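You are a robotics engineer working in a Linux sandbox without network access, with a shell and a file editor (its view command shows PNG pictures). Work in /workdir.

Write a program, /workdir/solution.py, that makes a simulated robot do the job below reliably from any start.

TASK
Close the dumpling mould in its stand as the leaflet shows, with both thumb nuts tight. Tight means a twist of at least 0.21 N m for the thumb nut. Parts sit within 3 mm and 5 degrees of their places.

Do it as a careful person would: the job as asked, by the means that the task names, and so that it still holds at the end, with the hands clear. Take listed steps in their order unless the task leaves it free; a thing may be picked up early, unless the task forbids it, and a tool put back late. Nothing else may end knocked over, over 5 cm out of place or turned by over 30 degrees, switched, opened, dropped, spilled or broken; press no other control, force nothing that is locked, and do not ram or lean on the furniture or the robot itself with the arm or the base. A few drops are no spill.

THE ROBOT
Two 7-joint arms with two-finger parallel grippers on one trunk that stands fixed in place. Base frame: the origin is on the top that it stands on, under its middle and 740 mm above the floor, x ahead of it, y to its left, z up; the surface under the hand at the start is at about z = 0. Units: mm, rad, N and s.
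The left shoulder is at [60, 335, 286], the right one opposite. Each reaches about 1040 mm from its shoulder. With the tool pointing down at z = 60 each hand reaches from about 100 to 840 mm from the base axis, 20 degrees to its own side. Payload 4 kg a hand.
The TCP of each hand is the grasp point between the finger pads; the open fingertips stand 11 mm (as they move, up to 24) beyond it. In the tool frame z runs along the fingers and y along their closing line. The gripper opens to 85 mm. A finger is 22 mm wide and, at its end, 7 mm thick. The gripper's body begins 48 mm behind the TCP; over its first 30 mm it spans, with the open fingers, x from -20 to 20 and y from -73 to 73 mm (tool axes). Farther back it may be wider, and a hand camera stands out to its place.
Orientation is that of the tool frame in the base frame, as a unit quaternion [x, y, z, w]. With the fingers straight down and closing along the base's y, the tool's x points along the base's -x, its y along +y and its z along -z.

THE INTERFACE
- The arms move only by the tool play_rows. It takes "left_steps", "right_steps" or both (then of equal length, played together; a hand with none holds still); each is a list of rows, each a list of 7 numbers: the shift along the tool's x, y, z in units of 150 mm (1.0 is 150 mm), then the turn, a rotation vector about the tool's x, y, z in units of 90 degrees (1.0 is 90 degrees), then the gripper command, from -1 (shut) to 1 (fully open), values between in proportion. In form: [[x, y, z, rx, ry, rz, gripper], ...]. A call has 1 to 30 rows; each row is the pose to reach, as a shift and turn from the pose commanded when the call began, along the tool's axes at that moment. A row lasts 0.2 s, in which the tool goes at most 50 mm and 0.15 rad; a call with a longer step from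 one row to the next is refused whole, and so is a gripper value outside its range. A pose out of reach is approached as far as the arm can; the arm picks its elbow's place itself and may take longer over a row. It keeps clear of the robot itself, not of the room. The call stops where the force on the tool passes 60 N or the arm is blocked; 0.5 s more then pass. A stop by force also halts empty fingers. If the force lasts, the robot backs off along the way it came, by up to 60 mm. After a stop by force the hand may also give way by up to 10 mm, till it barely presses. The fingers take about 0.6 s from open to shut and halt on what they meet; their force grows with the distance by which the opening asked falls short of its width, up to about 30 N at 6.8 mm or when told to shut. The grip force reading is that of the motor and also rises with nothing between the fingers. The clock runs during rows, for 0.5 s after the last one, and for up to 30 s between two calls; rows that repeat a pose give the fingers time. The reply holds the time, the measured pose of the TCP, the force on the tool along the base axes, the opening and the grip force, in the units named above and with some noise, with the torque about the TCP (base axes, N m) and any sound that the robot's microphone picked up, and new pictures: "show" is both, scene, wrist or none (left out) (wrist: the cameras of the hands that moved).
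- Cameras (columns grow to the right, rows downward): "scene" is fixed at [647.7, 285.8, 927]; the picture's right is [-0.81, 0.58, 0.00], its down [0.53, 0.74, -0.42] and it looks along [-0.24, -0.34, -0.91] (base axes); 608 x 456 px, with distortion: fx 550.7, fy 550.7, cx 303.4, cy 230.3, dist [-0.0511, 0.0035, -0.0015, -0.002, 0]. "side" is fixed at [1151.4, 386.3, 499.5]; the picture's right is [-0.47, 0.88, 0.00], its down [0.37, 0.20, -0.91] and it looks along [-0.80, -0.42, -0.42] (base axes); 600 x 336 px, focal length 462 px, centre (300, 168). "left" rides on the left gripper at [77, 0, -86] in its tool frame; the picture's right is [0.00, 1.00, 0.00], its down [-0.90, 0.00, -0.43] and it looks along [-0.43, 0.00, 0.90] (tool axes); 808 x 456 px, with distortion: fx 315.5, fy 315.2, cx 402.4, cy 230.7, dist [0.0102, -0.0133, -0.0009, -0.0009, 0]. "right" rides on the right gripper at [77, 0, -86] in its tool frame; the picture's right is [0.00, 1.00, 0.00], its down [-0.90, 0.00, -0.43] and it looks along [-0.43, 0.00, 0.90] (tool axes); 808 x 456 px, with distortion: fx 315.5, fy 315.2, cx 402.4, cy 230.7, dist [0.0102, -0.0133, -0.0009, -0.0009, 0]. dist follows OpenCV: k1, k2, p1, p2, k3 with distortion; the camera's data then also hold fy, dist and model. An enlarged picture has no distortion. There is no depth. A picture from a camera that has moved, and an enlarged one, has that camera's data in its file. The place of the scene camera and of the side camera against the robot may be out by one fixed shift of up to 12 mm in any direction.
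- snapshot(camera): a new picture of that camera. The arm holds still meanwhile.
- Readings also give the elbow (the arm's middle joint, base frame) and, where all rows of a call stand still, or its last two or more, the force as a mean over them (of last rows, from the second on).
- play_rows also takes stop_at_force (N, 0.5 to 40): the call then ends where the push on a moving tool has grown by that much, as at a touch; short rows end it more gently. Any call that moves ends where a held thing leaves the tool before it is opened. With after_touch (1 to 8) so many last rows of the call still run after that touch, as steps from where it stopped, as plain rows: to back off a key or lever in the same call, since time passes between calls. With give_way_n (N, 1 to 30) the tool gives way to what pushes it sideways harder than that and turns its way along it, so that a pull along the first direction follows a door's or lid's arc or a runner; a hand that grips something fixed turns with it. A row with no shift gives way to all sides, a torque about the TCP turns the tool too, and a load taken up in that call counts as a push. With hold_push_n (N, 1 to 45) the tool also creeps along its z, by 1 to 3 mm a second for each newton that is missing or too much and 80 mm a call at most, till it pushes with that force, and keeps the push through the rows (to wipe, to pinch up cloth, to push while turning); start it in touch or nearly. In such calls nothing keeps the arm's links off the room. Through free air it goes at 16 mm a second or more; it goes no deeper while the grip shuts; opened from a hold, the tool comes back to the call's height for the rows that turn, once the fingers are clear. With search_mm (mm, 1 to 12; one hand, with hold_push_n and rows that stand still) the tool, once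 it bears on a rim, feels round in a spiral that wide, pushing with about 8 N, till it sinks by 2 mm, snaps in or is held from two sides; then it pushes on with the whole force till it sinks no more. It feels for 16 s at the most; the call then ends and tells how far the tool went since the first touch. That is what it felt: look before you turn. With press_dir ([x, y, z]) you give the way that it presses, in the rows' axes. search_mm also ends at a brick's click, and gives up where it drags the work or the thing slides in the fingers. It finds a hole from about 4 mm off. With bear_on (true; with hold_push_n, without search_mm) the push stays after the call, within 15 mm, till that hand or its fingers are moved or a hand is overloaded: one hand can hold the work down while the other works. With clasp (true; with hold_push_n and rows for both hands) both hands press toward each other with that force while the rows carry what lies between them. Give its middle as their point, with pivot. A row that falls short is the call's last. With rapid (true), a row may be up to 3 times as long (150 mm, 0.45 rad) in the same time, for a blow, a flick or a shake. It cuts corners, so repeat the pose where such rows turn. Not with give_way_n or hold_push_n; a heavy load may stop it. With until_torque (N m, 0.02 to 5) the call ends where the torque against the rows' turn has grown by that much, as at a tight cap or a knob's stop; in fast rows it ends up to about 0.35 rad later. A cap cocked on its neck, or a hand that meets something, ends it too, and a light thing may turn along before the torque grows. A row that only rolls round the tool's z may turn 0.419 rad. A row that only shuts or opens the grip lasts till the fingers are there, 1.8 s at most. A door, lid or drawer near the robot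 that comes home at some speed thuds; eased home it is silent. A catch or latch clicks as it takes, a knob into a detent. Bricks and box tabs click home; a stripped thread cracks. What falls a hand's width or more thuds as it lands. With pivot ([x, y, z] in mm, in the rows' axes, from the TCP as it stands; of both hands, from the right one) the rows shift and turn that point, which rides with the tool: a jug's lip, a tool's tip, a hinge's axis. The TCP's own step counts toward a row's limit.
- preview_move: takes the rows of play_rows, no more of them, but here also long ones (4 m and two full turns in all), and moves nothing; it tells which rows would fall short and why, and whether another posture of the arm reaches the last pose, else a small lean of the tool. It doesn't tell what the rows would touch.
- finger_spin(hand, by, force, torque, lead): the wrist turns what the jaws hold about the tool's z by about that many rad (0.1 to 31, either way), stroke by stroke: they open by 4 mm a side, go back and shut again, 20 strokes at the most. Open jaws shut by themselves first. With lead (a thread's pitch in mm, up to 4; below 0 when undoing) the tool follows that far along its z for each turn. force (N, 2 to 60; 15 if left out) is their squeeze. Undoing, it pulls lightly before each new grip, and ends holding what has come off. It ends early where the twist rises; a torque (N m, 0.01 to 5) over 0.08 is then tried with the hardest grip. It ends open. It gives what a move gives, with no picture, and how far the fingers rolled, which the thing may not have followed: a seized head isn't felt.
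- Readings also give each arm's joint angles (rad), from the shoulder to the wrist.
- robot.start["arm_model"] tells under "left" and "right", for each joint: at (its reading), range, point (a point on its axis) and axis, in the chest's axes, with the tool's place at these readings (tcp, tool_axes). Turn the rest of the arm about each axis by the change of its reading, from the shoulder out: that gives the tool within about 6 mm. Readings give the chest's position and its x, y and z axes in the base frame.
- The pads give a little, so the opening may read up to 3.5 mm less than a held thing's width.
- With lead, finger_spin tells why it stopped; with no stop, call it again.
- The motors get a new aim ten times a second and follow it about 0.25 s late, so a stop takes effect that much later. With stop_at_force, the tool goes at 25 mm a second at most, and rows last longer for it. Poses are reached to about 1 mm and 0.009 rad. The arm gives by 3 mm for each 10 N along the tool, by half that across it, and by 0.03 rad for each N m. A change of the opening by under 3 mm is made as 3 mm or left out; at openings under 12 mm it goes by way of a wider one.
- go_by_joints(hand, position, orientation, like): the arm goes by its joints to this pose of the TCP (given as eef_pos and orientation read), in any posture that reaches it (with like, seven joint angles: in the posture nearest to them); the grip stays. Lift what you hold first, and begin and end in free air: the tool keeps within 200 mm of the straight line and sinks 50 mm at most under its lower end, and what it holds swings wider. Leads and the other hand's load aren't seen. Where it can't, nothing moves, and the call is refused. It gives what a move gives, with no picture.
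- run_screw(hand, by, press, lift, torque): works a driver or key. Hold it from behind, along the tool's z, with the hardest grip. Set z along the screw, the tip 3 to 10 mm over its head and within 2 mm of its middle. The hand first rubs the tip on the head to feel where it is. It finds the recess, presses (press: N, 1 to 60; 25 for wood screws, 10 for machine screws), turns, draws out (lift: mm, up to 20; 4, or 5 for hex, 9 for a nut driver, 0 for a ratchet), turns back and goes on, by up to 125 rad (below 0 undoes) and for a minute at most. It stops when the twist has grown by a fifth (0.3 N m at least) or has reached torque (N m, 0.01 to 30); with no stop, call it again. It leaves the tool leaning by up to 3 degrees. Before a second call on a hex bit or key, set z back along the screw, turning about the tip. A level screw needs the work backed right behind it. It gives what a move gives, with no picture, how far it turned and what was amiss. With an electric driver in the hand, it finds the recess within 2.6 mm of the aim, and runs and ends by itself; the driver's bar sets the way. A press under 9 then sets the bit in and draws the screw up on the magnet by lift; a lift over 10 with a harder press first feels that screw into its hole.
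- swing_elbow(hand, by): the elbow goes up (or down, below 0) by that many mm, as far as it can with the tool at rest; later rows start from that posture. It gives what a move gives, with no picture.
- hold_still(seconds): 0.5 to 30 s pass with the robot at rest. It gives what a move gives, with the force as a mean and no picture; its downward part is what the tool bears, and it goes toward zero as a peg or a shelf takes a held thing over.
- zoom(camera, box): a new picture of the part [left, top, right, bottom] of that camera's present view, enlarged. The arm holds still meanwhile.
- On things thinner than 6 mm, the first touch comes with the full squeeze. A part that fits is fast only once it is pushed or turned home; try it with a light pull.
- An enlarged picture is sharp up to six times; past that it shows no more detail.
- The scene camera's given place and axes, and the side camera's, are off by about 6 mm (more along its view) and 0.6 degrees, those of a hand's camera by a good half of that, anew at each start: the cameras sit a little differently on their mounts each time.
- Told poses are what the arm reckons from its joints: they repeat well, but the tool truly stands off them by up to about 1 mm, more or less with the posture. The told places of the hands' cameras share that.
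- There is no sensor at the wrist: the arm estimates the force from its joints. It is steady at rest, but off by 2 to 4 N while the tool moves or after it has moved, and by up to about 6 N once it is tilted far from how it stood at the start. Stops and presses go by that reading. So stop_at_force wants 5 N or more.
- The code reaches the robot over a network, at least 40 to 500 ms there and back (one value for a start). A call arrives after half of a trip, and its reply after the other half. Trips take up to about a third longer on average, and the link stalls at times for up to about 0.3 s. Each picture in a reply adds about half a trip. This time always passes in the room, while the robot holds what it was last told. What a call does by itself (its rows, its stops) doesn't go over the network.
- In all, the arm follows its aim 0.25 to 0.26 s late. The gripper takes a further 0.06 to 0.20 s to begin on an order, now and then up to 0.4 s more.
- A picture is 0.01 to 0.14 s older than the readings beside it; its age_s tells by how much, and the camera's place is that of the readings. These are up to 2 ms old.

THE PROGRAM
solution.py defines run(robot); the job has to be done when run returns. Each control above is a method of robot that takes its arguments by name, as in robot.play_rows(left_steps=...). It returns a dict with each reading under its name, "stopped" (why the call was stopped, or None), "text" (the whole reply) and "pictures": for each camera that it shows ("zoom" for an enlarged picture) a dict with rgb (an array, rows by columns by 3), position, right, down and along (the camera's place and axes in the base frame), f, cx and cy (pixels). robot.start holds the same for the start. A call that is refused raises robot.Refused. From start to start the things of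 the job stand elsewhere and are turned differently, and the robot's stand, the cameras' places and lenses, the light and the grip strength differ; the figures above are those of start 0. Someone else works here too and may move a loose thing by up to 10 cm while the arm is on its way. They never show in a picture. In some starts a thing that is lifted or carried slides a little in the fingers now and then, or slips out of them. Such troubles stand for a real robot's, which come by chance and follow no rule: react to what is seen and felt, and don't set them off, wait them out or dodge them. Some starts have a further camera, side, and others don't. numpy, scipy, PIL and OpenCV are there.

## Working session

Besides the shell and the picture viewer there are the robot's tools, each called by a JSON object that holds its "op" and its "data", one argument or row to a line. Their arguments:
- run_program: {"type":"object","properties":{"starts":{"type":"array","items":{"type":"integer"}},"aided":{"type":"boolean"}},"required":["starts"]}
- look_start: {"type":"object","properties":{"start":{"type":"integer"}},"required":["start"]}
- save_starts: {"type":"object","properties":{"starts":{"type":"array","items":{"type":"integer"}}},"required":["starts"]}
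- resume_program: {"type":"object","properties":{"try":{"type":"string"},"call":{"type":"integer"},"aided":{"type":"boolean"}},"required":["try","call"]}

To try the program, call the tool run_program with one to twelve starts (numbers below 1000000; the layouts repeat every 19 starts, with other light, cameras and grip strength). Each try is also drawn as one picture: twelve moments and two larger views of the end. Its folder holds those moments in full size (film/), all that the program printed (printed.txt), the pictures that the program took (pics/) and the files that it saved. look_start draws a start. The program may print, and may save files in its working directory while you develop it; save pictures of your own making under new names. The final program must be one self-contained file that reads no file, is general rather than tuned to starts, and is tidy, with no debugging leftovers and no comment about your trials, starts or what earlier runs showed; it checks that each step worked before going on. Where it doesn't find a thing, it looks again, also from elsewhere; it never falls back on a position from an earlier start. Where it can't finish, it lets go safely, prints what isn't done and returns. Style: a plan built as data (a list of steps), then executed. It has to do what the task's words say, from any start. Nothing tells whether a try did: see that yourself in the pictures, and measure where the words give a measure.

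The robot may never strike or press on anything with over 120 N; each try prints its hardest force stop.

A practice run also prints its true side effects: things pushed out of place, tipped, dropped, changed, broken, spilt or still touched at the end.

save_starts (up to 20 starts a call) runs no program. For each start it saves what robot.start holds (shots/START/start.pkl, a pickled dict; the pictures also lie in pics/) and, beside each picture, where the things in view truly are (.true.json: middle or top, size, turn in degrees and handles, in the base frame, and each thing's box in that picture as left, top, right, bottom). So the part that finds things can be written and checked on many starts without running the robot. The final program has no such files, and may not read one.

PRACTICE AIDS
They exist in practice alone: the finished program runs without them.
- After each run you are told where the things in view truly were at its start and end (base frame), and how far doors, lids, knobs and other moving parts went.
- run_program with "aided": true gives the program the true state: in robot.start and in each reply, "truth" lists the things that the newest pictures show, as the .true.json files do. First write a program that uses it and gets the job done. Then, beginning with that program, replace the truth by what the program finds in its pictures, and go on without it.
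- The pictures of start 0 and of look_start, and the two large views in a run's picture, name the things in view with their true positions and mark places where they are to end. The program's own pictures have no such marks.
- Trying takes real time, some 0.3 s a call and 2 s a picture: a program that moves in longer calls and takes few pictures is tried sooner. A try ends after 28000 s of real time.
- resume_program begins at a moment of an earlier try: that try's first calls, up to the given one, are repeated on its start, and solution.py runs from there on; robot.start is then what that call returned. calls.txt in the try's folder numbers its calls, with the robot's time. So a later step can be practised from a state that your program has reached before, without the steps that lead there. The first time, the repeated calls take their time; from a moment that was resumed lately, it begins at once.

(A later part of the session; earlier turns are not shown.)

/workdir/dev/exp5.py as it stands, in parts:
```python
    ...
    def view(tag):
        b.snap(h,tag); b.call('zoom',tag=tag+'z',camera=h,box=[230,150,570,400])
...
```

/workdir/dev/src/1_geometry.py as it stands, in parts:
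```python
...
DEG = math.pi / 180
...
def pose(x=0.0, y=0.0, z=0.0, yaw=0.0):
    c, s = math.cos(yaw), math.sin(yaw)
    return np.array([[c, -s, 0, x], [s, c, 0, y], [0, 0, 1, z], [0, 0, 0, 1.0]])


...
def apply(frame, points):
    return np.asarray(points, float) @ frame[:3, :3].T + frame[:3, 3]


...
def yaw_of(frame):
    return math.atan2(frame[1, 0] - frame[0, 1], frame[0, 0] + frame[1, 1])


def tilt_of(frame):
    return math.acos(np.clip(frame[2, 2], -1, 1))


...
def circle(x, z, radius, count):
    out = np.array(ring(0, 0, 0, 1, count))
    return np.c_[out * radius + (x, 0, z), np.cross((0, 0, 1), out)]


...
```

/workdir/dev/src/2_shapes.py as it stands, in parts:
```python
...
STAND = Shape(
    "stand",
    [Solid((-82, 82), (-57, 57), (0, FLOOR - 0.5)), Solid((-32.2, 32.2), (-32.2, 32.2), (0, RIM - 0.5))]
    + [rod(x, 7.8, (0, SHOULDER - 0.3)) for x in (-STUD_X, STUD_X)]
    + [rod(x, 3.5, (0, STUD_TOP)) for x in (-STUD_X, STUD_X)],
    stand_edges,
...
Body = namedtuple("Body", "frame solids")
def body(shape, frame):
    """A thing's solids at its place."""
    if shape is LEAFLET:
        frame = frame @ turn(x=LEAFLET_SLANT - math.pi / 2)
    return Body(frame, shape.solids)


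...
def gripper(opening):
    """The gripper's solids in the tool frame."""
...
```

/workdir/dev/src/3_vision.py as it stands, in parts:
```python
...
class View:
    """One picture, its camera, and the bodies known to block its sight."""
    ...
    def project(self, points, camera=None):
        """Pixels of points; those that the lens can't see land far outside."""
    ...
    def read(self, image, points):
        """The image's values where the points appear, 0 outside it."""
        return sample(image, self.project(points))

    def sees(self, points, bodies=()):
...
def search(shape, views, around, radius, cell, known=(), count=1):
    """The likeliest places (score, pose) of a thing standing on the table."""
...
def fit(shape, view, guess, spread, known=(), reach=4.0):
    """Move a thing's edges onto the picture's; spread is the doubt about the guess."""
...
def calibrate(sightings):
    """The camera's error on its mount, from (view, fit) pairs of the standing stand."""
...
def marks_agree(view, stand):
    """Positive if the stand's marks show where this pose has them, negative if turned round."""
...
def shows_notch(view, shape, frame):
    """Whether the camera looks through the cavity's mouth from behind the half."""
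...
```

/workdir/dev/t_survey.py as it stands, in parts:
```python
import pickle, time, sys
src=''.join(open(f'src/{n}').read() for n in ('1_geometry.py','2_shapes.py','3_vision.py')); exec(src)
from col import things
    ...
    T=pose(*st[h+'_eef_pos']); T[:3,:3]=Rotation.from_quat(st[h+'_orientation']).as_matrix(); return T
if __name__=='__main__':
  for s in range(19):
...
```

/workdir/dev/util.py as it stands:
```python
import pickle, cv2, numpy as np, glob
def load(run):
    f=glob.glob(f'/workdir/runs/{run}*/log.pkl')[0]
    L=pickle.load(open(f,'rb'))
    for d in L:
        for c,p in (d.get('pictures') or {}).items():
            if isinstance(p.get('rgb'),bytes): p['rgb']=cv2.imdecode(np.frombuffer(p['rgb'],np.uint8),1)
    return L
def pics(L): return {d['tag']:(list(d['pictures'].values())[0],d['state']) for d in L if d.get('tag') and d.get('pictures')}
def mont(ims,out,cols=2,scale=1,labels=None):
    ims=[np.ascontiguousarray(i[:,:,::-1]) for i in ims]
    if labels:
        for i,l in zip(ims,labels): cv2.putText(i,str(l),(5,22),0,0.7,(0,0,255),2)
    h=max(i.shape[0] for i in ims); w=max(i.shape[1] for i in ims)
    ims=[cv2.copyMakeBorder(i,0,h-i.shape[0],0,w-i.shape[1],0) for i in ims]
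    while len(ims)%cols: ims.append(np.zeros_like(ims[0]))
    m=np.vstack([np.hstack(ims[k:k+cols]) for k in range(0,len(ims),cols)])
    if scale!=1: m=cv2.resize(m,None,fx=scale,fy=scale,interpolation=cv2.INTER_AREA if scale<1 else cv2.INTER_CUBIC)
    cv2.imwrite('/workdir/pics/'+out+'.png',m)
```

View /workdir/start0/pics/000_scene.png

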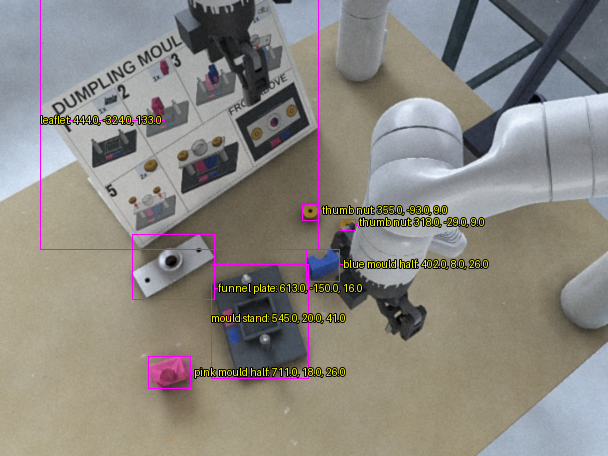

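```bash
cd /workdir; cat dev/exp5.py; ls runs/007_start16 runs/007_start16/film; tail -60 runs/007_start16/printed.txt | cut -c1-260
```

```text
def run(robot):
    b=C(robot); h='left'
    def view(tag):
        b.snap(h,tag); b.call('zoom',tag=tag+'z',camera=h,box=[230,150,570,400])
    def pick(c,z,yaw,gap,tag):
        p,R=b.pose(h); b.go(h,np.r_[p[:2],160]); b.go(h,np.r_[c,160],down(yaw),gap=gap)
        for dz in (60,30,15,5,0): b.go(h,np.r_[c,z+dz],down(yaw))
        b.grip(h,0); b.go(h,np.r_[c,160])
    try:
        b.go('right',[300,-450,380],down(-.5))
        S=np.array([426.16,43.88]); sy=np.radians(101.6); ex=np.array([np.cos(sy),np.sin(sy)]); ey=np.array([-ex[1],ex[0]])
        at=lambda x,y,z: np.r_[S+x*ex+y*ey,z]
        def probe(x,y,z,R,depth=4):
            b.go(h,at(x,y,z+5),R); b.go(h,at(x,y,z+1.5),R); pm=b.pose(h)[0]
            b.go(h,at(x,y,z-depth),R,step=1.5,gain=0); p=b.pose(h)[0]
            print('probe',x,y,'above',np.round([(pm[:2]-S)@ex,(pm[:2]-S)@ey],1),'end',np.round([(p[:2]-S)@ex,(p[:2]-S)@ey,p[2]-z],1),'F',b.r[h+'_force'])
            b.go(h,at(x,y,z+5),R,step=5)
        pick(np.array([407.9,225.3]),40,np.radians(-173.1+180),70,'pink')
        R=down(sy+np.pi-2*np.pi)
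        b.go(h,at(-11,0,160),down(0)); b.go(h,at(-11,0,160),R); b.go(h,at(-11,0,90),R)
        print('pink')
        for y in (0,.7,1.4,2.1,2.8,-.7,-1.4,-2.1,-2.8): probe(-11,y,65.2,R)
        b.go(h,at(-11,0,68),R); b.go(h,at(-11,0,55.5),R,step=2,gain=0,quiet=False)
        for x in (-13,-14,-15,-13.5): b.go(h,at(x,0,55.5),R,gain=0,quiet=False)
        b.go(h,at(-13.5,0,53),R,gain=0,quiet=False)
        b.grip(h,66); b.go(h,at(-13,0,130),R); view('pink_done')
        b.go(h,np.r_[S,160],down(0.5))
        pick(np.array([406.64,-126.13]),40,np.radians(-26.2+180),70,'blue')
        R=down(sy); b.go(h,at(14,0,160),R);b.go(h,at(14,0,120),R)
        print('blue')
        for y in (0,.7,1.4,2.1,-.7,-1.4,-2.1,0): probe(14.3,y,106,R,7)
        view('blue_hover')
        b.go(h,at(14.3,0,70),R,step=3,gain=0,quiet=False,stop_at_force=10)
        b.go(h,at(13,0,68),R,step=3,gain=0,quiet=False)
        b.go(h,at(13,0,61),R,step=1.5,gain=0,quiet=False)
        b.go(h,at(13,0,52.5),R,step=2,gain=0,quiet=False,stop_at_force=12)
        b.grip(h,66); b.go(h,at(0,0,130),R); view('blue_done')
        pick(np.array([450.0,369.7]),31,np.radians(3.6+90),65,'plate')
        R=down(sy-np.pi/2); b.go(h,at(0,0,160),R); b.go(h,at(0,0,125),R)
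        print('plate')
        for y in (0,1,2,3,-1,-2,-3): probe(0,y,113,R,5)
        b.go(h,at(0,0,116),R); b.go(h,at(0,0,95.5),R,step=2,gain=0,quiet=False,stop_at_force=12)
        b.grip(h,60); b.go(h,at(0,0,160)); view('plate_done')
        for s,c in ((-1,[227.5,68.2]),(1,[285,79])):
            pick(np.array(c),28,0.5,50,'nut')
            R=down(sy); b.go(h,at(52*s,0,160),R); b.go(h,at(52*s,0,120),R); view(f'nut_hover{s}')
            print('nut')
            for y in ((3,2,1,0) if s<0 else (0,)): probe(52*s,y,110,R,4)
            b.go(h,at(52*s,0,106),R,step=1,gain=0,quiet=False); view(f'nut_on{s}')
            for k in range(3):
                r=b.call('finger_spin',hand=h,by=31,force=15,torque=0.3,lead=1.25); print({k:v for k,v in r.items() if k not in('pictures','text','truth') and not k.startswith(('right','chest'))}); view(f'spin{s}{k}')
                print([(t['centre'],t['yaw']) for t in b.truth if 'nut' in t['name'] or 'stand' in t['name']])
                if r['stopped']: break
            b.cmd[h]=b.pose(h); b.g[h]=0
    finally:
        b.dump()
runs/007_start16:
calls.txt
film
film.png
log.pkl
pics
printed.txt
solution.py

runs/007_start16/film:
00_0s.png
01_22s.png
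02_45s.png
03_61s.png
04_86s.png
05_108s.png
06_136s.png
07_170s.png
08_213s.png
09_249s.png
10_463s.png
11_650s.png
probe -11 -0.7 above [-11.   -0.8] end [-11.2  -0.2  -4. ] F [-1.9, 0.6, 0.9]
probe -11 -1.4 above [-11.3  -1.7] end [-11.7  -1.4   0.8] F [-0.3, 2.2, 11.1]
probe -11 -2.1 above [-10.8  -2.3] end [-11.   -2.7   0.8] F [0.9, 1.6, 8.4]
probe -11 -2.8 above [-11.4  -2.9] end [-11.5  -3.    0.6] F [0.9, 0.7, 6.9]
  go [428.4  33.1  55.5] err [-0.3  0.3  0. ] F [-0.8, 0.1, 0.0] T [0.11, -0.08, 0.09] gap 52.1 q7 2.953 None
  go [428.8  31.1  55.5] err [-0.1  0.3  0.1] F [-2.4, 0.6, 0.3] T [0.09, 0.02, -0.03] gap 52.1 q7 2.955 None
  go [429.   30.2  55.5] err [-0.2  0.2  0.4] F [-2.8, 1.0, -0.1] T [-0.12, 0.06, -0.02] gap 52.1 q7 2.957 None
  go [429.2  29.2  55.5] err [0.1 0.5 0.3] F [-3.7, 2.1, 0.7] T [-0.05, 0.1, -0.12] gap 52.1 q7 2.955 None
  go [428.9  30.7  55.5] err [ 0.1 -0.3  0.2] F [-2.1, -0.2, 0.2] T [-0.13, -0.07, -0.09] gap 52.1 q7 2.957 None
  go [428.9  30.7  53. ] err [-0.4  0.8  1. ] F [-2.0, 0.6, 2.6] T [0.05, -0.06, 0.0] gap 52.1 q7 2.955 None
grip 66 66.1 0.1 [0.5, 1.3, 0.5] None
grip 0 52.1 41.7 [0.9, 0.4, 3.0] None
blue
probe 14.3 0 above [14.2 -0.6] end [14.3  0.1 -7.8] F [1.2, 0.4, -0.2]
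probe 14.3 0.7 above [14.4  0.6] end [13.8  1.  -7.3] F [1.0, 0.4, -1.4]
probe 14.3 1.4 above [14.4  2.2] end [14.5  1.3 -7. ] F [0.6, 0.9, 0.2]
probe 14.3 2.1 above [13.7  2.6] end [14.   2.  -6.8] F [-0.3, 1.4, -0.5]
probe 14.3 -0.7 above [14.  -0.8] end [13.7 -1.2  0.1] F [-3.2, 4.4, 15.0]
probe 14.3 -1.4 above [14.6 -2.1] end [14.1 -1.7 -7.4] F [2.1, 1.2, 1.2]
probe 14.3 -2.1 above [14.6 -2.2] end [14.  -2.  -7.2] F [1.6, 0.8, 1.2]
probe 14.3 0 above [14.1  0.2] end [14.  -0.1 -7.7] F [1.2, 0.1, 0.1]
  go [423.3  57.9  70. ] err [ 0.  -0.1  0. ] F [1.6, -0.1, -0.4] T [-0.07, -0.01, -0.01] gap 52.1 q7 0.332 None
  go [423.5  56.6  68. ] err [-0.5 -0.2 -0.1] F [0.7, 0.3, -0.7] T [-0.01, -0.09, -0.1] gap 52.1 q7 0.328 None
  go [423.5  56.6  61. ] err [-0.1 -0.6  0.3] F [0.5, 0.7, -0.5] T [-0.1, 0.08, 0.03] gap 52.1 q7 0.323 None
  go [423.5  56.6  52.5] err [-0.  -0.5  2. ] F [-1.9, 1.4, 5.4] T [-0.23, -0.21, 0.18] gap 52.1 q7 0.318 None
grip 66 66.5 0.1 [-0.5, 2.0, 1.5] None
grip 0 0.0 33.2 [0.4, 1.1, 0.9] None
plate
probe 0 0 above [ 0.5 -0.3] end [-0.2 -0.1 -5.1] F [0.1, 1.9, 0.8]
probe 0 1 above [-0.5  0.9] end [-0.   0.8 -5.3] F [1.0, 1.3, -0.3]
probe 0 2 above [-0.4  1.9] end [-0.4  2.  -5.1] F [1.0, 0.0, 0.1]
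probe 0 3 above [0.4 2.6] end [ 0.2  2.8 -4.9] F [0.5, 1.6, 0.9]
probe 0 -1 above [ 0.4 -1.5] end [-0.1 -1.4 -5.1] F [-0.8, -0.6, 2.5]
probe 0 -2 above [-0.4 -2.1] end [-0.2 -2.5 -5.1] F [-0.2, 2.5, 2.0]
probe 0 -3 above [ 0.1 -3. ] end [-0.  -3.1 -4.1] F [0.6, 1.3, 0.8]
  go [426.2  43.9  95.5] err [ 0.4  0.  -0.3] F [-0.4, 1.8, 1.3] T [-0.38, -0.35, -0.03] gap 0.0 q7 1.677 None
grip 60 60.4 0.1 [-0.4, 1.8, 1.3] None
grip 0 29.6 41.8 [0.2, 0.6, 1.0] None
nut
probe -52 3 above [-52.6   3. ] end [-51.5   1.3  -3.3] F [5.3, 1.6, 1.7]
probe -52 2 above [-51.6   2.4] end [-51.6   2.7  -3.2] F [-0.7, 2.5, 2.5]
probe -52 1 above [-51.6   0.7] end [-53.    1.8  -3.3] F [0.8, -2.0, 0.9]
probe -52 0 above [-51.5  -0.7] end [-53.1   1.   -3.2] F [-0.7, -0.1, 2.7]
  go [436.6  -7.1 106. ] err [-0.  -0.8  0.6] F [0.9, -1.0, 1.5] T [-0.21, 0.0, -0.03] gap 29.6 q7 0.34 None
{'stopped': None, 't': 315.9, 'left_eef_pos': [436.6, -9.0, 103.9], 'left_orientation': [0.565, 0.825, 0.001, 0.005], 'left_force': [-0.1, 0.9, -0.4], 'left_mean force': [-0.11, 0.93, -0.42], 'left_ft_torque': [-0.05, -0.12, -0.11], 'left_finger_gap': 44.8, 'l
[([426.0, 42.0, 41.0], 102.0), ([437.0, -9.0, 85.0], -120.0), ([285.0, 79.0, 9.0], 94.0)]
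{'stopped': None, 't': 389.2, 'left_eef_pos': [436.7, -9.4, 101.7], 'left_orientation': [0.566, 0.825, -0.001, 0.004], 'left_force': [0.3, 0.1, 0.6], 'left_mean force': [0.29, 0.08, 0.59], 'left_ft_torque': [-0.04, -0.04, -0.2], 'left_finger_gap': 44.8, 'left_
[([426.0, 42.0, 41.0], 102.0), ([437.0, -9.0, 82.0], 61.0), ([285.0, 79.0, 9.0], 94.0)]
{'stopped': 'the twist at the wrist rose to the torque asked for', 't': 437.9, 'left_eef_pos': [436.6, -9.1, 101.2], 'left_orientation': [0.74, -0.672, 0.006, -0.003], 'left_force': [1.9, -0.4, 1.1], 'left_mean force': [1.96, -0.44, 1.05], 'left_ft_torque': [0
[([426.0, 42.0, 41.0], 102.0), ([437.0, -9.0, 81.0], 52.0), ([285.0, 79.0, 9.0], 94.0)]
grip 0 30.0 42.0 [1.5, -0.8, 1.4] None
nut
probe 52 0 above [52.   0.1] end [51.   0.  -2.6] F [-1.1, -0.9, 1.7]
  go [415.7  94.8 106. ] err [ 0.1 -0.2  1.3] F [-0.1, -0.1, 3.6] T [0.29, 0.1, 0.06] gap 29.6 q7 0.548 None
{'stopped': None, 't': 525.3, 'left_eef_pos': [416.1, 93.6, 105.8], 'left_orientation': [0.561, 0.828, -0.003, -0.002], 'left_force': [1.0, 0.2, 1.8], 'left_mean force': [0.91, 0.27, 1.77], 'left_ft_torque': [-0.17, 0.02, -0.05], 'left_finger_gap': 44.8, 'left
[([426.0, 42.0, 41.0], 101.0), ([437.0, -9.0, 81.0], 51.0), ([416.0, 93.0, 85.0], -2.0)]
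{'stopped': None, 't': 585.6, 'left_eef_pos': [415.9, 93.1, 104.2], 'left_orientation': [0.562, 0.827, 0.003, 0.001], 'left_force': [-0.5, 0.4, 0.2], 'left_mean force': [-0.59, 0.49, 0.13], 'left_ft_torque': [-0.1, -0.05, -0.06], 'left_finger_gap': 44.8, 'left
[([426.0, 43.0, 41.0], 101.0), ([437.0, -8.0, 81.0], 51.0), ([416.0, 94.0, 82.0], -1.0)]
{'stopped': 'the twist at the wrist rose to the torque asked for', 't': 649.5, 'left_eef_pos': [415.7, 92.7, 102.5], 'left_orientation': [0.73, -0.684, -0.001, -0.006], 'left_force': [0.1, 0.2, -2.9], 'left_mean force': [0.12, 0.22, -2.89], 'left_ft_torque': [
[([426.0, 43.0, 41.0], 101.0), ([437.0, -8.0, 81.0], 51.0), ([416.0, 94.0, 81.0], 168.0)]
```

```bash
cd /workdir/dev; cat > t_list.py <<'EOF'
from util import *
for r in ('003','004','005','007'):
    L=load(r); P=pics(L)
    print(r,len(L))
    for d in L:
        if d.get('tag') and d.get('pictures'):
            c=list(d['pictures'])[0]; p=d['pictures'][c]; st=d['state']
            h='left'
            print('   ',d['tag'],c,p['rgb'].shape,round(p['f']),st['left_eef_pos'],st['left_finger_gap'], 'truth' in d and d['truth'] and len(d['truth']))
EOF
python3 t_list.py; python3 - <<'EOF'
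import sys; sys.path.insert(0,'/workdir/dev')
from util import *
L=load('004'); d=[d for d in L if d.get('tag')=='stand0'][0]
print({k:v for k,v in d['pictures']['left'].items() if k!='rgb'})
print(d['truth'])
EOF
```

```text
003 53
    stand0 left (456, 808, 3) 316 [545.7, 20.3, 198.9] 85.1 7
    standz0 zoom (455, 808, 3) 715 [545.7, 20.3, 198.9] 85.1 7
    stand1 left (456, 808, 3) 316 [545.3, 20.6, 120.3] 85.1 7
    standz1 zoom (455, 808, 3) 520 [545.3, 20.6, 120.3] 85.1 7
    stand2 left (456, 808, 3) 316 [544.9, 19.8, 119.8] 85.1 7
    standz2 zoom (455, 808, 3) 406 [544.9, 19.8, 119.8] 85.1 7
    stand3 left (456, 808, 3) 316 [544.6, 19.7, 119.9] 85.1 7
    standz3 zoom (455, 808, 3) 421 [544.6, 19.7, 119.9] 85.1 7
    stand4 left (456, 808, 3) 316 [544.9, 20.2, 120.1] 85.1 7
    standz4 zoom (455, 808, 3) 468 [544.9, 20.2, 120.1] 85.1 7
    stand5 left (456, 808, 3) 316 [545.4, 19.6, 120.0] 85.1 7
    standz5 zoom (455, 808, 3) 540 [545.4, 19.6, 120.0] 85.1 7
    stand6 left (456, 808, 3) 316 [544.6, 20.3, 119.7] 85.1 7
    standz6 zoom (455, 808, 3) 404 [544.6, 20.3, 119.7] 85.1 7
    stand7 left (456, 808, 3) 316 [525.1, 21.7, 200.8] 85.1 7
    standz7 zoom (455, 808, 3) 695 [525.1, 21.7, 200.8] 85.1 7
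    stand8 left (456, 808, 3) 316 [544.6, 39.9, 199.9] 85.1 7
    standz8 zoom (455, 808, 3) 547 [544.6, 39.9, 199.9] 85.1 7
    blue0 left (456, 808, 3) 316 [401.6, 8.6, 129.8] 85.1 7
    bluez0 zoom (455, 808, 3) 1578 [401.6, 8.6, 129.8] 85.1 7
    blue1 left (456, 808, 3) 316 [402.3, 8.0, 130.0] 85.1 7
    bluez1 zoom (455, 808, 3) 1088 [402.3, 8.0, 130.0] 85.1 7
    blue2 left (456, 808, 3) 316 [401.8, 8.0, 100.1] 85.1 7
    bluez2 zoom (455, 808, 3) 1342 [401.8, 8.0, 100.1] 85.1 7
    blue3 left (456, 808, 3) 316 [402.7, 8.1, 110.0] 85.1 7
    bluez3 zoom (455, 808, 3) 997 [402.7, 8.1, 110.0] 85.1 7
    fing85 left (456, 808, 3) 316 [399.8, 149.5, 249.9] 85.1 7
    fing60 left (456, 808, 3) 316 [399.8, 149.5, 249.9] 60.5 7
    fing40 left (456, 808, 3) 316 [399.8, 149.5, 249.9] 40.3 7
    fing20 left (456, 808, 3) 316 [399.8, 149.5, 249.8] 20.5 7
    fing0 left (456, 808, 3) 316 [399.8, 149.5, 249.8] 0.0 7
    scene scene (456, 608, 3) 551 [399.8, 149.5, 249.8] 0.0 7
004 65
    stand0 left (456, 808, 3) 316 [426.0, 44.9, 119.7] 85.1 7
    standz0 zoom (455, 808, 3) 454 [426.0, 44.9, 119.7] 85.1 7
    stand1 left (456, 808, 3) 316 [426.4, 43.7, 120.5] 85.1 7
    standz1 zoom (455, 808, 3) 346 [426.4, 43.7, 120.5] 85.1 7
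    stand2 left (456, 808, 3) 316 [426.1, 43.8, 119.5] 85.1 7
    standz2 zoom (455, 808, 3) 402 [426.1, 43.8, 119.5] 85.1 7
    stand3 left (456, 808, 3) 316 [425.5, 44.4, 120.1] 85.1 7
    standz3 zoom (455, 808, 3) 344 [425.5, 44.4, 120.1] 85.1 7
    stand4 left (456, 808, 3) 316 [426.1, 43.3, 199.7] 85.1 7
    standz4 zoom (455, 808, 3) 499 [426.1, 43.3, 199.7] 85.1 7
    pink0 left (456, 808, 3) 316 [406.2, 224.4, 100.0] 85.1 7
    pinkz0 zoom (455, 808, 3) 1248 [406.2, 224.4, 100.0] 85.1 7
    pink1 left (456, 808, 3) 316 [406.4, 224.6, 100.3] 85.1 7
    pinkz1 zoom (455, 808, 3) 990 [406.4, 224.6, 100.3] 85.1 7
    pink2 left (456, 808, 3) 316 [406.0, 225.4, 100.0] 85.1 7
    pinkz2 zoom (455, 808, 3) 1282 [406.0, 225.4, 100.0] 85.1 7
    pink3 left (456, 808, 3) 316 [405.9, 224.8, 129.2] 85.1 7
    pinkz3 zoom (455, 808, 3) 1495 [405.9, 224.8, 129.2] 85.1 7
    plate0 left (456, 808, 3) 316 [449.5, 369.3, 110.0] 85.1 8
    platez0 zoom (455, 808, 3) 587 [449.5, 369.3, 110.0] 85.1 8
    plate1 left (456, 808, 3) 316 [448.9, 370.0, 109.9] 85.1 8
    platez1 zoom (455, 808, 3) 956 [448.9, 370.0, 109.9] 85.1 8
    plate2 left (456, 808, 3) 316 [448.6, 369.8, 110.5] 85.1 8
    platez2 zoom (455, 808, 3) 582 [448.6, 369.8, 110.5] 85.1 8
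    nut0 left (456, 808, 3) 316 [226.2, 67.9, 70.8] 85.1 7
    nutz0 zoom (455, 808, 3) 1479 [226.2, 67.9, 70.8] 85.1 7
    nut1 left (456, 808, 3) 316 [227.5, 67.6, 69.7] 85.1 7
    nutz1 zoom (455, 808, 3) 1510 [227.5, 67.6, 69.7] 85.1 7
    nut2 left (456, 808, 3) 316 [146.8, 68.5, 40.0] 85.1 6
    nutz2 zoom (455, 808, 3) 1559 [146.8, 68.5, 40.0] 85.1 6
    blue0 left (456, 808, 3) 316 [406.8, -126.0, 100.1] 85.1 7
    bluez0 zoom (455, 808, 3) 970 [406.8, -126.0, 100.1] 85.1 7
    blue1 left (456, 808, 3) 316 [405.8, -126.3, 100.1] 85.1 7
    bluez1 zoom (455, 808, 3) 1186 [405.8, -126.3, 100.1] 85.1 7
    blue2 left (456, 808, 3) 316 [406.9, -126.0, 100.4] 85.1 7
    bluez2 zoom (455, 808, 3) 977 [406.9, -126.0, 100.4] 85.1 7
005 1081
    pink_lift left (456, 808, 3) 316 [407.8, 224.8, 60.5] 52.1 7
    pink_liftz zoom (455, 808, 3) 574 [407.8, 224.8, 60.5] 52.1 7
    pink_high left (456, 808, 3) 316 [429.5, 31.2, 161.6] 52.1 7
    pink_highz zoom (455, 808, 3) 574 [429.5, 31.2, 161.6] 52.1 7
    pink_hover left (456, 808, 3) 316 [429.0, 30.9, 70.0] 52.1 7
    pink_hoverz zoom (455, 808, 3) 574 [429.0, 30.9, 70.0] 52.1 7
    pink_in left (456, 808, 3) 316 [428.8, 30.8, 53.9] 52.1 7
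    pink_inz zoom (455, 808, 3) 574 [428.8, 30.8, 53.9] 52.1 7
    pink_done left (456, 808, 3) 316 [428.5, 31.0, 126.7] 66.1 7
    pink_donez zoom (455, 808, 3) 574 [428.5, 31.0, 126.7] 66.1 7
    blue_lift left (456, 808, 3) 316 [406.8, -126.6, 59.4] 52.1 7
    blue_liftz zoom (455, 808, 3) 574 [406.8, -126.6, 59.4] 52.1 7
    blue_high left (456, 808, 3) 316 [423.0, 56.7, 159.8] 52.1 7
    blue_highz zoom (455, 808, 3) 574 [423.0, 56.7, 159.8] 52.1 7
    blue_hover left (456, 808, 3) 316 [423.6, 56.4, 110.7] 52.1 7
    blue_hoverz zoom (455, 808, 3) 574 [423.6, 56.4, 110.7] 52.1 7
    blue_in left (456, 808, 3) 316 [423.8, 56.1, 107.2] 52.1 7
    blue_inz zoom (455, 808, 3) 574 [423.8, 56.1, 107.2] 52.1 7
    blue_done left (456, 808, 3) 316 [426.0, 44.0, 129.7] 66.5 7
    blue_donez zoom (455, 808, 3) 574 [426.0, 44.0, 129.7] 66.5 7
    plate_lift left (456, 808, 3) 316 [449.5, 369.6, 50.8] 42.2 8
    plate_liftz zoom (455, 808, 3) 574 [449.5, 369.6, 50.8] 42.2 8
    plate_high left (456, 808, 3) 316 [427.9, 44.2, 157.8] 42.2 7
    plate_highz zoom (455, 808, 3) 574 [427.9, 44.2, 157.8] 42.2 7
    plate_hover left (456, 808, 3) 316 [426.4, 44.4, 116.8] 42.2 7
    plate_hoverz zoom (455, 808, 3) 574 [426.4, 44.4, 116.8] 42.2 7
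    plate_in left (456, 808, 3) 316 [426.3, 43.3, 105.0] 42.2 7
    plate_inz zoom (455, 808, 3) 574 [426.3, 43.3, 105.0] 42.2 7
    plate_done left (456, 808, 3) 316 [425.0, 44.5, 159.5] 60.0 7
    plate_donez zoom (455, 808, 3) 574 [425.0, 44.5, 159.5] 60.0 7
    nut_lift left (456, 808, 3) 316 [227.6, 68.9, 47.9] 0.0 7
    nut_liftz zoom (455, 808, 3) 574 [227.6, 68.9, 47.9] 0.0 7
    nut_high left (456, 808, 3) 316 [227.4, 68.3, 139.9] 0.0 7
    nut_highz zoom (455, 808, 3) 574 [227.4, 68.3, 139.9] 0.0 7
    nut_hover left (456, 808, 3) 316 [227.4, 68.3, 139.9] 0.0 7
    nut_hoverz zoom (455, 808, 3) 574 [227.4, 68.3, 139.9] 0.0 7
007 229
    pink_done left (456, 808, 3) 316 [428.9, 31.5, 130.5] 66.1 7
    pink_donez zoom (455, 808, 3) 574 [428.9, 31.5, 130.5] 66.1 7
    blue_hover left (456, 808, 3) 316 [423.8, 57.7, 111.0] 52.1 7
    blue_hoverz zoom (455, 808, 3) 574 [423.8, 57.7, 111.0] 52.1 7
    blue_done left (456, 808, 3) 316 [426.0, 44.1, 130.3] 66.5 7
    blue_donez zoom (455, 808, 3) 574 [426.0, 44.1, 130.3] 66.5 7
    plate_done left (456, 808, 3) 316 [426.2, 43.4, 160.9] 60.4 7
    plate_donez zoom (455, 808, 3) 574 [426.2, 43.4, 160.9] 60.4 7
    nut_hover-1 left (456, 808, 3) 316 [436.5, -6.5, 120.1] 29.6 7
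    nut_hover-1z zoom (455, 808, 3) 574 [436.5, -6.5, 120.1] 29.6 7
    nut_on-1 left (456, 808, 3) 316 [436.6, -7.9, 106.6] 29.6 7
    nut_on-1z zoom (455, 808, 3) 574 [436.6, -7.9, 106.6] 29.6 7
    spin-10 left (456, 808, 3) 316 [436.6, -9.0, 103.9] 44.8 7
    spin-10z zoom (455, 808, 3) 574 [436.6, -9.0, 103.9] 44.8 7
    spin-11 left (456, 808, 3) 316 [436.7, -9.4, 101.7] 44.8 7
    spin-11z zoom (455, 808, 3) 574 [436.7, -9.4, 101.7] 44.8 7
    spin-12 left (456, 808, 3) 316 [436.6, -9.1, 101.2] 44.8 7
    spin-12z zoom (455, 808, 3) 574 [436.6, -9.1, 101.2] 44.8 7
    nut_hover1 left (456, 808, 3) 316 [415.8, 95.4, 119.7] 30.0 7
    nut_hover1z zoom (455, 808, 3) 574 [415.8, 95.4, 119.7] 30.0 7
    nut_on1 left (456, 808, 3) 316 [415.8, 94.6, 107.3] 29.6 7
    nut_on1z zoom (455, 808, 3) 574 [415.8, 94.6, 107.3] 29.6 7
    spin10 left (456, 808, 3) 316 [416.1, 93.6, 105.8] 44.8 7
    spin10z zoom (455, 808, 3) 574 [416.1, 93.6, 105.8] 44.8 7
    spin11 left (456, 808, 3) 316 [415.9, 93.1, 104.2] 44.8 7
    spin11z zoom (455, 808, 3) 574 [415.9, 93.1, 104.2] 44.8 7
    spin12 left (456, 808, 3) 316 [415.7, 92.7, 102.5] 44.8 7
    spin12z zoom (455, 808, 3) 574 [415.7, 92.7, 102.5] 44.8 7
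{'position': array([350.7,  45.1, 206.3]), 'right': array([ 0.0012,  1.    , -0.001 ]), 'down': array([ 9.055e-01, -7.000e-04,  4.244e-01]), 'along': array([ 0.4244, -0.0014, -0.9055]), 'f': 315.5, 'cx': 402.4, 'cy': 230.7, 'fy': 315.2, 'dist': array([ 0.0102, -0.0133, -0.0009, -0.0009,  0.    ]), 'model': 'radial', 'age_s': 0.105}
[{'name': 'mould stand', 'centre': [426.0, 44.0, 41.0], 'size': [170.0, 120.0, 82.0], 'yaw': 102.0, 'tilt': 0, 'foot_top_z': [0.0, 82.0]}, {'name': 'pink mould half', 'centre': [406.0, 225.0, 26.0], 'size': [28.0, 52.0, 52.0], 'yaw': -173.0, 'tilt': 0, 'foot_top_z': [0.0, 52.0]}, {'name': 'blue mould half', 'centre': [406.0, -126.0, 26.0], 'size': [26.0, 52.0, 52.0], 'yaw': -26.0, 'tilt': 0, 'foot_top_z': [0.0, 52.0]}, {'name': 'funnel plate', 'centre': [449.0, 370.0, 16.0], 'size': [136.0, 56.0, 32.0], 'yaw': 4.0, 'tilt': 0, 'foot_top_z': [0.0, 32.0]}, {'name': 'thumb nut', 'centre': [227.0, 68.0, 9.0], 'size': [30.0, 30.0, 17.0], 'yaw': -22.0, 'tilt': 0, 'foot_top_z': [0.0, 17.0]}, {'name': 'thumb nut', 'centre': [285.0, 79.0, 9.0], 'size': [30.0, 30.0, 17.0], 'yaw': 94.0, 'tilt': 0, 'foot_top_z': [0.0, 17.0]}, {'name': 'leaflet', 'centre': [663.0, 114.0, 133.0], 'size': [420.0, 193.0, 265.0], 'yaw': -94.0, 'tilt': 0, 'foot_top_z': [0.0, 265.0]}]
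```

```bash
cd /workdir/dev; cat > t_fit.py <<'EOF'
import time,sys
src=''.join(open(f'src/{n}').read() for n in ('1_geometry.py','2_shapes.py','3_vision.py')); exec(src)
from util import *
np.set_printoptions(suppress=True,precision=2,linewidth=200)
def toolpose(st,h='left'):
    T=pose(*st[h+'_eef_pos']); T[:3,:3]=Rotation.from_quat(st[h+'_orientation']).as_matrix(); return T
def mkview(P,tag,mount=None,h='left'):
    p,st=P[tag]; return View(p,mount,[Body(toolpose(st,h),gripper(st[h+'_finger_gap']))])
def draw(view,items,k=2,crop=None,known=()):
    im=cv2.resize(view.rgb.astype('u1'),None,fx=k,fy=k,interpolation=cv2.INTER_CUBIC)
    allp=[]
    for shape,f in items:
        e=shape.edges(apply(inv(f.frame),view.eye)); X=apply(f.frame,e[:,:3])
        s=view.sees(X,[*known]+([] if shape.colour else [body(shape,f.frame)]))
        px=view.project(X[s]); allp.append(px)
        for u in px: cv2.circle(im,tuple(((u+.5)*k-.5).round().astype(int)),1,(255,0,0),-1)
        if f.matches is not None:
            for u in f.matches[1]: cv2.circle(im,tuple(((u+.5)*k-.5).round().astype(int)),1,(0,255,0),-1)
    if crop:
        c=(np.vstack(allp).min(0)+np.vstack(allp).max(0))/2*k
        x=int(np.clip(c[0]-crop[0]/2,0,im.shape[1]-crop[0])); y=int(np.clip(c[1]-crop[1]/2,0,im.shape[0]-crop[1]))
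        im=im[y:y+crop[1],x:x+crop[0]]
    return im
def show(F): return np.r_[F[:3,3],yaw_of(F)/DEG,tilt_of(F)/DEG]
FLAT=(6,6,.3,.002,.002,.1)
def cal(P,tags,around,verbose=True):
    S=[]
    for t in tags:
        v=mkview(P,t); t0=time.time()
        sc,g=search(STAND,[v],around,50,2.5)[0]; t1=time.time()
        f=fit(STAND,v,g,(6,6,4,.01,.01,.1),reach=6); m=marks_agree(v,f.frame)
        if m<0: f=fit(STAND,v,f.frame@pose(yaw=math.pi),(6,6,4,.01,.01,.1),reach=2)
        if verbose: print(t,'%.2f'%sc,show(g),show(f.frame),'q %.2f n %d marks %.2f  t %.2f %.2f'%(f.quality,f.count,m,t1-t0,time.time()-t1))
        S.append((v,f))
    m,F,rms=calibrate(S); print('mount',m[:3],m[3:]/DEG,'stand',show(F),rms)
    return m,F,S
if __name__=='__main__':
    for run,around,n in (('003',(545,20),7),('004',(426,44),4)):
        P=pics(load(run))
        m,F,S=cal(P,[f'stand{i}' for i in range(1,n)]+(['stand0'] if run=='004' else []),around)
        mz,Fz,Sz=cal(P,[f'standz{i}' for i in range(1,n)]+(['standz0'] if run=='004' else []),around,False)
        for sub in itertools.combinations(range(min(4,len(S))),3):
            m3,F3,r=calibrate([S[i] for i in sub]); print('   ',sub,m3[:3],m3[3:]/DEG,show(F3))
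        for sub in itertools.combinations(range(min(4,len(S))),2):
            m3,F3,r=calibrate([S[i] for i in sub]); print('   ',sub,m3[:3],m3[3:]/DEG,show(F3))
        for t in P:
            if t.startswith('stand'):
                v=mkview(P,t,m); f=fit(STAND,v,F@pose(2,-2,0,.02),FLAT); print('  ',t,show(inv(F)@f.frame),'%.2f'%f.quality,f.count)
        if run=='004': mont([draw(v,[(STAND,f)],2,(800,600)) for v,f in S],'a',2)
EOF
python3 t_fit.py
```

```text
stand1 0.85 [547.5   17.5    0.    74.55   0.  ] [548.89  17.05  -4.19  72.97   0.3 ] q 0.83 n 261 marks 2.00  t 0.07 0.05
stand2 0.87 [550.    17.5    0.    72.73   0.  ] [549.51  19.7   -4.3   73.03   0.12] q 0.89 n 293 marks 2.00  t 0.06 0.04
stand3 0.86 [550.    20.     0.    72.73   0.  ] [548.2   22.47  -3.84  73.05   0.33] q 0.86 n 286 marks 2.00  t 0.06 0.04
stand4 0.85 [547.5   22.5    0.    72.73   0.  ] [545.39  23.44  -4.46  73.07   0.42] q 0.86 n 287 marks 2.00  t 0.06 0.04
stand5 0.87 [547.5   22.5    0.    72.73   0.  ] [543.48  22.13  -4.17  73.06   0.29] q 0.76 n 252 marks 2.00  t 0.06 0.04
stand6 0.90 [545.    20.     0.    72.73   0.  ] [542.17  19.38  -4.44  73.     0.27] q 0.88 n 291 marks 2.00  t 0.06 0.04
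mount [ 3.32 -0.34 -5.01] [ 0.1  -0.21 -0.15] stand [545.91  19.58  -0.04  73.06   0.  ] 0.31193258543639457
mount [ 3.33 -0.14 -5.04] [ 0.15 -0.24 -0.16] stand [545.95  19.61  -0.05  73.06   0.  ] 0.30466580610101307
    (0, 1, 2) [ 3.   -0.34 -4.96] [ 0.13 -0.13 -0.11] [545.85  19.47  -0.04  73.06   0.  ]
    (0, 1, 3) [ 3.12 -0.16 -5.08] [ 0.16 -0.13 -0.12] [545.82  19.59  -0.04  73.06   0.  ]
    (0, 2, 3) [ 3.49 -0.26 -4.96] [ 0.16 -0.24 -0.16] [545.87  19.6   -0.04  73.06   0.  ]
    (1, 2, 3) [ 3.52 -0.49 -4.96] [ 0.05 -0.21 -0.16] [545.64  19.66  -0.04  73.09   0.  ]
    (0, 1) [ 2.26  0.05 -5.02] [ 0.2  -0.03 -0.06] [546.06  19.15  -0.05  73.03   0.  ]
    (0, 2) [ 3.22 -0.25 -4.86] [ 0.18 -0.2  -0.13] [545.89  19.51  -0.04  73.06   0.  ]
    (0, 3) [ 3.37 -0.01 -5.07] [ 0.22 -0.2  -0.15] [545.89  19.63  -0.05  73.05   0.  ]
    (1, 2) [ 3.35 -0.67 -4.91] [ 0.01 -0.15 -0.13] [545.6   19.63  -0.04  73.09   0.  ]
    (1, 3) [ 3.36 -0.36 -5.09] [ 0.06 -0.16 -0.14] [545.64  19.65  -0.04  73.08   0.  ]
    (2, 3) [ 3.8  -0.35 -4.86] [ 0.07 -0.31 -0.2 ] [545.69  19.78  -0.04  73.09   0.  ]
   stand0 [ 0.27  0.24  0.08 -0.02  0.03] 0.92 310
   standz0 [ 0.49  0.23  0.13 -0.    0.05] 0.74 245
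   stand1 [ 0.01 -0.16  0.08 -0.03  0.06] 0.82 257
   standz1 [ 0.17 -0.03  0.08  0.    0.07] 0.78 239
   stand2 [-0.17  0.08  0.03  0.02  0.03] 0.85 281
   standz2 [-0.08  0.1  -0.12 -0.01  0.02] 0.84 276
   stand3 [0.05 0.07 0.14 0.03 0.02] 0.88 291
   standz3 [0.04 0.27 0.11 0.02 0.04] 0.85 280
   stand4 [ 0.2   0.08 -0.05  0.03  0.02] 0.87 289
   standz4 [ 0.12 -0.04  0.05  0.04  0.04] 0.81 268
   stand5 [ 0.04 -0.2   0.    0.02  0.02] 0.77 256
   standz5 [-0.09 -0.22 -0.06 -0.02  0.01] 0.75 242
   stand6 [-0.03 -0.02 -0.1  -0.02  0.01] 0.88 290
   standz6 [-0.09 -0.09 -0.14 -0.01  0.02] 0.83 272
   stand7 [ 0.35 -0.18  0.02 -0.01  0.  ] 0.91 303
   standz7 [-0.08 -0.   -0.07  0.01  0.04] 0.81 271
   stand8 [-0.2   0.34  0.03  0.    0.01] 0.89 297
   standz8 [ 0.    0.57  0.06 -0.    0.05] 0.88 292
stand1 0.87 [431.    46.5    0.   103.64   0.  ] [428.43  42.69   4.89 101.74   0.33] q 0.88 n 292 marks 2.00  t 0.08 0.08
stand2 0.84 [428.5  46.5   0.  100.    0. ] [427.45  46.01   4.88 101.69   0.25] q 0.85 n 280 marks 2.00  t 0.07 0.05
stand3 0.86 [426.    44.     0.   101.82   0.  ] [425.19  46.38   4.69 101.68   0.38] q 0.89 n 296 marks 2.00  t 0.06 0.05
stand0 0.82 [428.5   44.     0.   101.82   0.  ] [424.98  41.58   4.77 101.69   0.25] q 0.88 n 276 marks 2.00  t 0.06 0.07
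mount [ 1.28 -1.45  4.72] [-0.12  0.27  0.15] stand [426.14  43.95   0.05 101.68   0.  ] 0.27243260918623924
mount [ 1.25 -1.51  4.58] [-0.14  0.26  0.16] stand [426.2   43.97   0.05 101.65   0.  ] 0.263720681471096
    (0, 1, 2) [ 1.13 -1.44  4.73] [-0.1   0.3   0.15] [426.18  43.99   0.05 101.7    0.  ]
    (0, 1, 3) [ 1.38 -1.52  4.72] [-0.12  0.25  0.11] [426.11  43.91   0.05 101.7    0.  ]
    (0, 2, 3) [ 1.26 -1.41  4.7 ] [-0.12  0.28  0.14] [426.17  43.99   0.05 101.69   0.  ]
    (1, 2, 3) [ 1.29 -1.43  4.71] [-0.12  0.26  0.14] [426.11  43.92   0.05 101.67   0.  ]
    (0, 1) [ 1.24 -1.57  4.72] [-0.1   0.27  0.12] [426.22  43.88   0.05 101.72   0.  ]
    (0, 2) [ 1.03 -1.35  4.72] [-0.09  0.34  0.15] [426.21  44.03   0.05 101.73   0.  ]
    (0, 3) [ 1.48 -1.49  4.69] [-0.12  0.25  0.11] [426.07  44.01   0.05 101.71   0.  ]
    (1, 2) [ 0.94 -1.34  4.76] [-0.11  0.3   0.14] [426.    44.1    0.05 101.7    0.  ]
    (1, 3) [ 1.43 -1.49  4.71] [-0.13  0.22  0.09] [426.08  43.88   0.05 101.71   0.  ]
    (2, 3) [ 1.28 -1.36  4.68] [-0.13  0.28  0.14] [426.18  43.93   0.05 101.68   0.  ]
   stand0 [-0.06  0.08 -0.01 -0.03  0.02] 0.88 277
   standz0 [-0.02 -0.14 -0.15 -0.    0.02] 0.86 269
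   stand1 [ 0.05 -0.07  0.07  0.04  0.01] 0.88 292
   standz1 [ 0.01  0.02 -0.09  0.04  0.02] 0.89 294
   stand2 [-0.05  0.11  0.07 -0.04  0.01] 0.86 285
   standz2 [-0.2   0.14  0.06 -0.05  0.02] 0.86 286
   stand3 [ 0.05 -0.12 -0.02 -0.02  0.03] 0.89 296
   standz3 [ 0.12 -0.18 -0.02 -0.04  0.04] 0.87 290
   stand4 [-0.18 -0.05  0.04 -0.02  0.  ] 0.87 288
   standz4 [-0.21  0.16  0.04  0.01  0.03] 0.88 291
```

```bash
cd /workdir/dev; cat > t_fit2.py <<'EOF'
from t_fit import *
P=pics(load('004'))
m,F,S=cal(P,[f'stand{i}' for i in range(4)],(426,44),False)
ims=[]
for sh,name,c,n in((PINK,'pink',(406,225),4),(BLUE,'blue',(406,-126),3),(PLATE,'plate',(449,370),3),(NUT,'nut',(227,68),3)):
  for z in('','z'):
    for i in range(n):
        t=f'{name}{z}{i}'; v=mkview(P,t,m); t0=time.time()
        sc,g=search(sh,[v],c,60,2)[0]
        f=fit(sh,v,g,(6,6,.3,.002,.002,.3),reach=5)
        no=[shows_notch(v,sh,f.frame@pose(yaw=a)) for a in(0,math.pi)] if sh.colour else ''
        print(t,'%.2f'%sc,show(g),show(f.frame),'q %.2f n %d'%(f.quality,f.count),no,'%.2f'%(time.time()-t0))
        if not z: ims.append(draw(v,[(sh,f)],3,(420,380)))
mont(ims,'a',4)
P=pics(load('003'))
m,F,S=cal(P,[f'stand{i}' for i in range(1,5)],(545,20),False)
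for i in range(4):
  for z in('','z'):
    sh=BLUE;t=f'blue{z}{i}'; v=mkview(P,t,m); sc,g=search(sh,[v],(402,8),60,2)[0]; f=fit(sh,v,g,(6,6,.3,.002,.002,.3),reach=5)
    print(t,'%.2f'%sc,show(g),show(f.frame),'q %.2f n %d'%(f.quality,f.count),[shows_notch(v,sh,f.frame@pose(yaw=a)) for a in(0,math.pi)])
EOF
python3 t_fit2.py
```

```text
mount [ 1.28 -1.45  4.72] [-0.12  0.27  0.15] stand [426.14  43.95   0.05 101.68   0.  ] 0.2724331142168279
pink0 0.92 [406.   225.     0.    11.43   0.  ] [407.86 225.26   0.05   6.89   0.  ] q 0.84 n 127 [False, True] 0.13
pink1 0.92 [408.   227.     0.     2.86   0.  ] [405.75 225.1   -0.06   6.69   0.01] q 0.69 n 90 [False, False] 0.10
pink2 0.89 [408.   225.     0.    11.43   0.  ] [407.76 225.21   0.02   6.93   0.01] q 0.94 n 122 [False, False] 0.10
pink3 0.89 [408.   225.     0.    11.43   0.  ] [407.84 225.01   0.     7.17   0.  ] q 0.91 n 118 [False, False] 0.10
pinkz0 0.85 [406.   225.     0.    11.43   0.  ] [407.77 225.22  -0.     7.06   0.02] q 0.88 n 133 [False, True] 0.11
pinkz1 0.85 [408.   227.     0.     2.86   0.  ] [405.46 225.29  -0.14   7.05   0.02] q 0.56 n 73 [False, False] 0.11
pinkz2 0.82 [408.   225.     0.    11.43   0.  ] [407.97 225.32  -0.04   7.06   0.03] q 0.94 n 122 [False, False] 0.11
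pinkz3 0.82 [408.   225.     0.    11.43   0.  ] [408.01 225.27  -0.11   7.06   0.02] q 0.95 n 124 [False, False] 0.11
blue0 0.80 [ 408.   -126.      0.    151.43    0.  ] [ 406.65 -126.31   -0.04  153.53    0.  ] q 0.84 n 127 [False, True] 0.11
blue1 0.84 [ 406.   -126.      0.    151.43    0.  ] [ 406.97 -126.01   -0.07  154.22    0.01] q 0.98 n 128 [False, False] 0.10
blue2 0.74 [ 406.   -128.      0.    151.43    0.  ] [ 406.53 -125.94   -0.06  153.69    0.01] q 0.94 n 122 [False, False] 0.10
bluez0 0.78 [ 408.   -124.      0.    151.43    0.  ] [ 406.7  -125.99   -0.15  153.95    0.03] q 0.84 n 127 [False, False] 0.11
bluez1 0.79 [ 406.   -126.      0.    151.43    0.  ] [ 406.66 -126.02   -0.07  153.94    0.02] q 0.97 n 126 [False, False] 0.11
bluez2 0.74 [ 396.   -142.      0.    148.57    0.  ] [ 402.9  -133.04   -0.    152.92    0.01] q 0.48 n 55 [False, False] 0.10
plate0 0.96 [451.   370.     0.     4.14   0.  ] [449.89 369.48  -0.1    3.75   0.02] q 0.95 n 194  0.11
plate1 0.91 [451.   370.     0.     4.14   0.  ] [450.15 369.68  -0.1    3.7    0.02] q 0.98 n 194  0.10
plate2 0.96 [451.   370.     0.     4.14   0.  ] [450.09 369.79  -0.06   3.7    0.01] q 0.98 n 199  0.10
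platez0 0.90 [451.   370.     0.     4.14   0.  ] [449.98 369.59  -0.21   3.71   0.04] q 0.93 n 190  0.12
platez1 0.87 [449.   370.     0.     4.14   0.  ] [450.   369.96  -0.36   3.75   0.08] q 0.95 n 188  0.12
platez2 0.89 [449.   370.     0.     4.14   0.  ] [450.01 369.68  -0.2    3.71   0.03] q 0.97 n 198  0.12
nut0 0.97 [227.  68.   0.   0.   0.] [227.5   68.13  -0.02   0.01   0.  ] q 0.96 n 77  0.07
nut1 0.96 [227.  66.   0.   0.   0.] [227.53  67.97  -0.02   0.01   0.  ] q 0.89 n 71  0.07
nut2 0.85 [225.  70.   0.   0.   0.] [227.    68.44   0.     0.     0.  ] q 0.99 n 69  0.07
nutz0 0.97 [227.  68.   0.   0.   0.] [227.78  68.31  -0.08   0.03   0.01] q 0.99 n 79  0.08
nutz1 0.96 [227.  68.   0.   0.   0.] [227.35  68.28  -0.18   0.07   0.02] q 0.93 n 74  0.08
nutz2 0.74 [219.  70.   0.   0.   0.] [217.36  68.68  -0.01  -0.     0.  ] q 0.15 n 12  0.08
mount [ 3.29 -0.33 -4.99] [ 0.12 -0.18 -0.14] stand [545.81  19.59  -0.04  73.07   0.  ] 0.3227681034019556
blue0 0.85 [402.     8.     0.    77.14   0.  ] [402.25   7.8   -0.08  77.02   0.01] q 0.98 n 128 [False, False]
bluez0 0.79 [402.    10.     0.    77.14   0.  ] [401.92   8.06  -0.26  76.48   0.08] q 0.99 n 129 [False, False]
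blue1 0.77 [400.     8.     0.    77.14   0.  ] [402.73   8.02  -0.05  76.13   0.  ] q 0.85 n 111 [False, False]
bluez1 0.74 [384.    12.     0.    77.14   0.  ] [395.02  10.27   0.    80.03   0.01] q 0.31 n 40 [False, False]
blue2 0.88 [402.    10.     0.    77.14   0.  ] [402.24   8.15  -0.11  76.76   0.01] q 0.97 n 126 [False, False]
bluez2 0.80 [402.    10.     0.    77.14   0.  ] [401.97   8.21  -0.17  76.49   0.08] q 0.99 n 129 [False, False]
blue3 0.91 [404.     8.     0.    77.14   0.  ] [402.23   8.16  -0.07  77.03   0.  ] q 0.83 n 108 [False, False]
bluez3 0.86 [404.     8.     0.    77.14   0.  ] [402.4    8.17  -0.12  76.43   0.04] q 0.82 n 106 [False, False]
```

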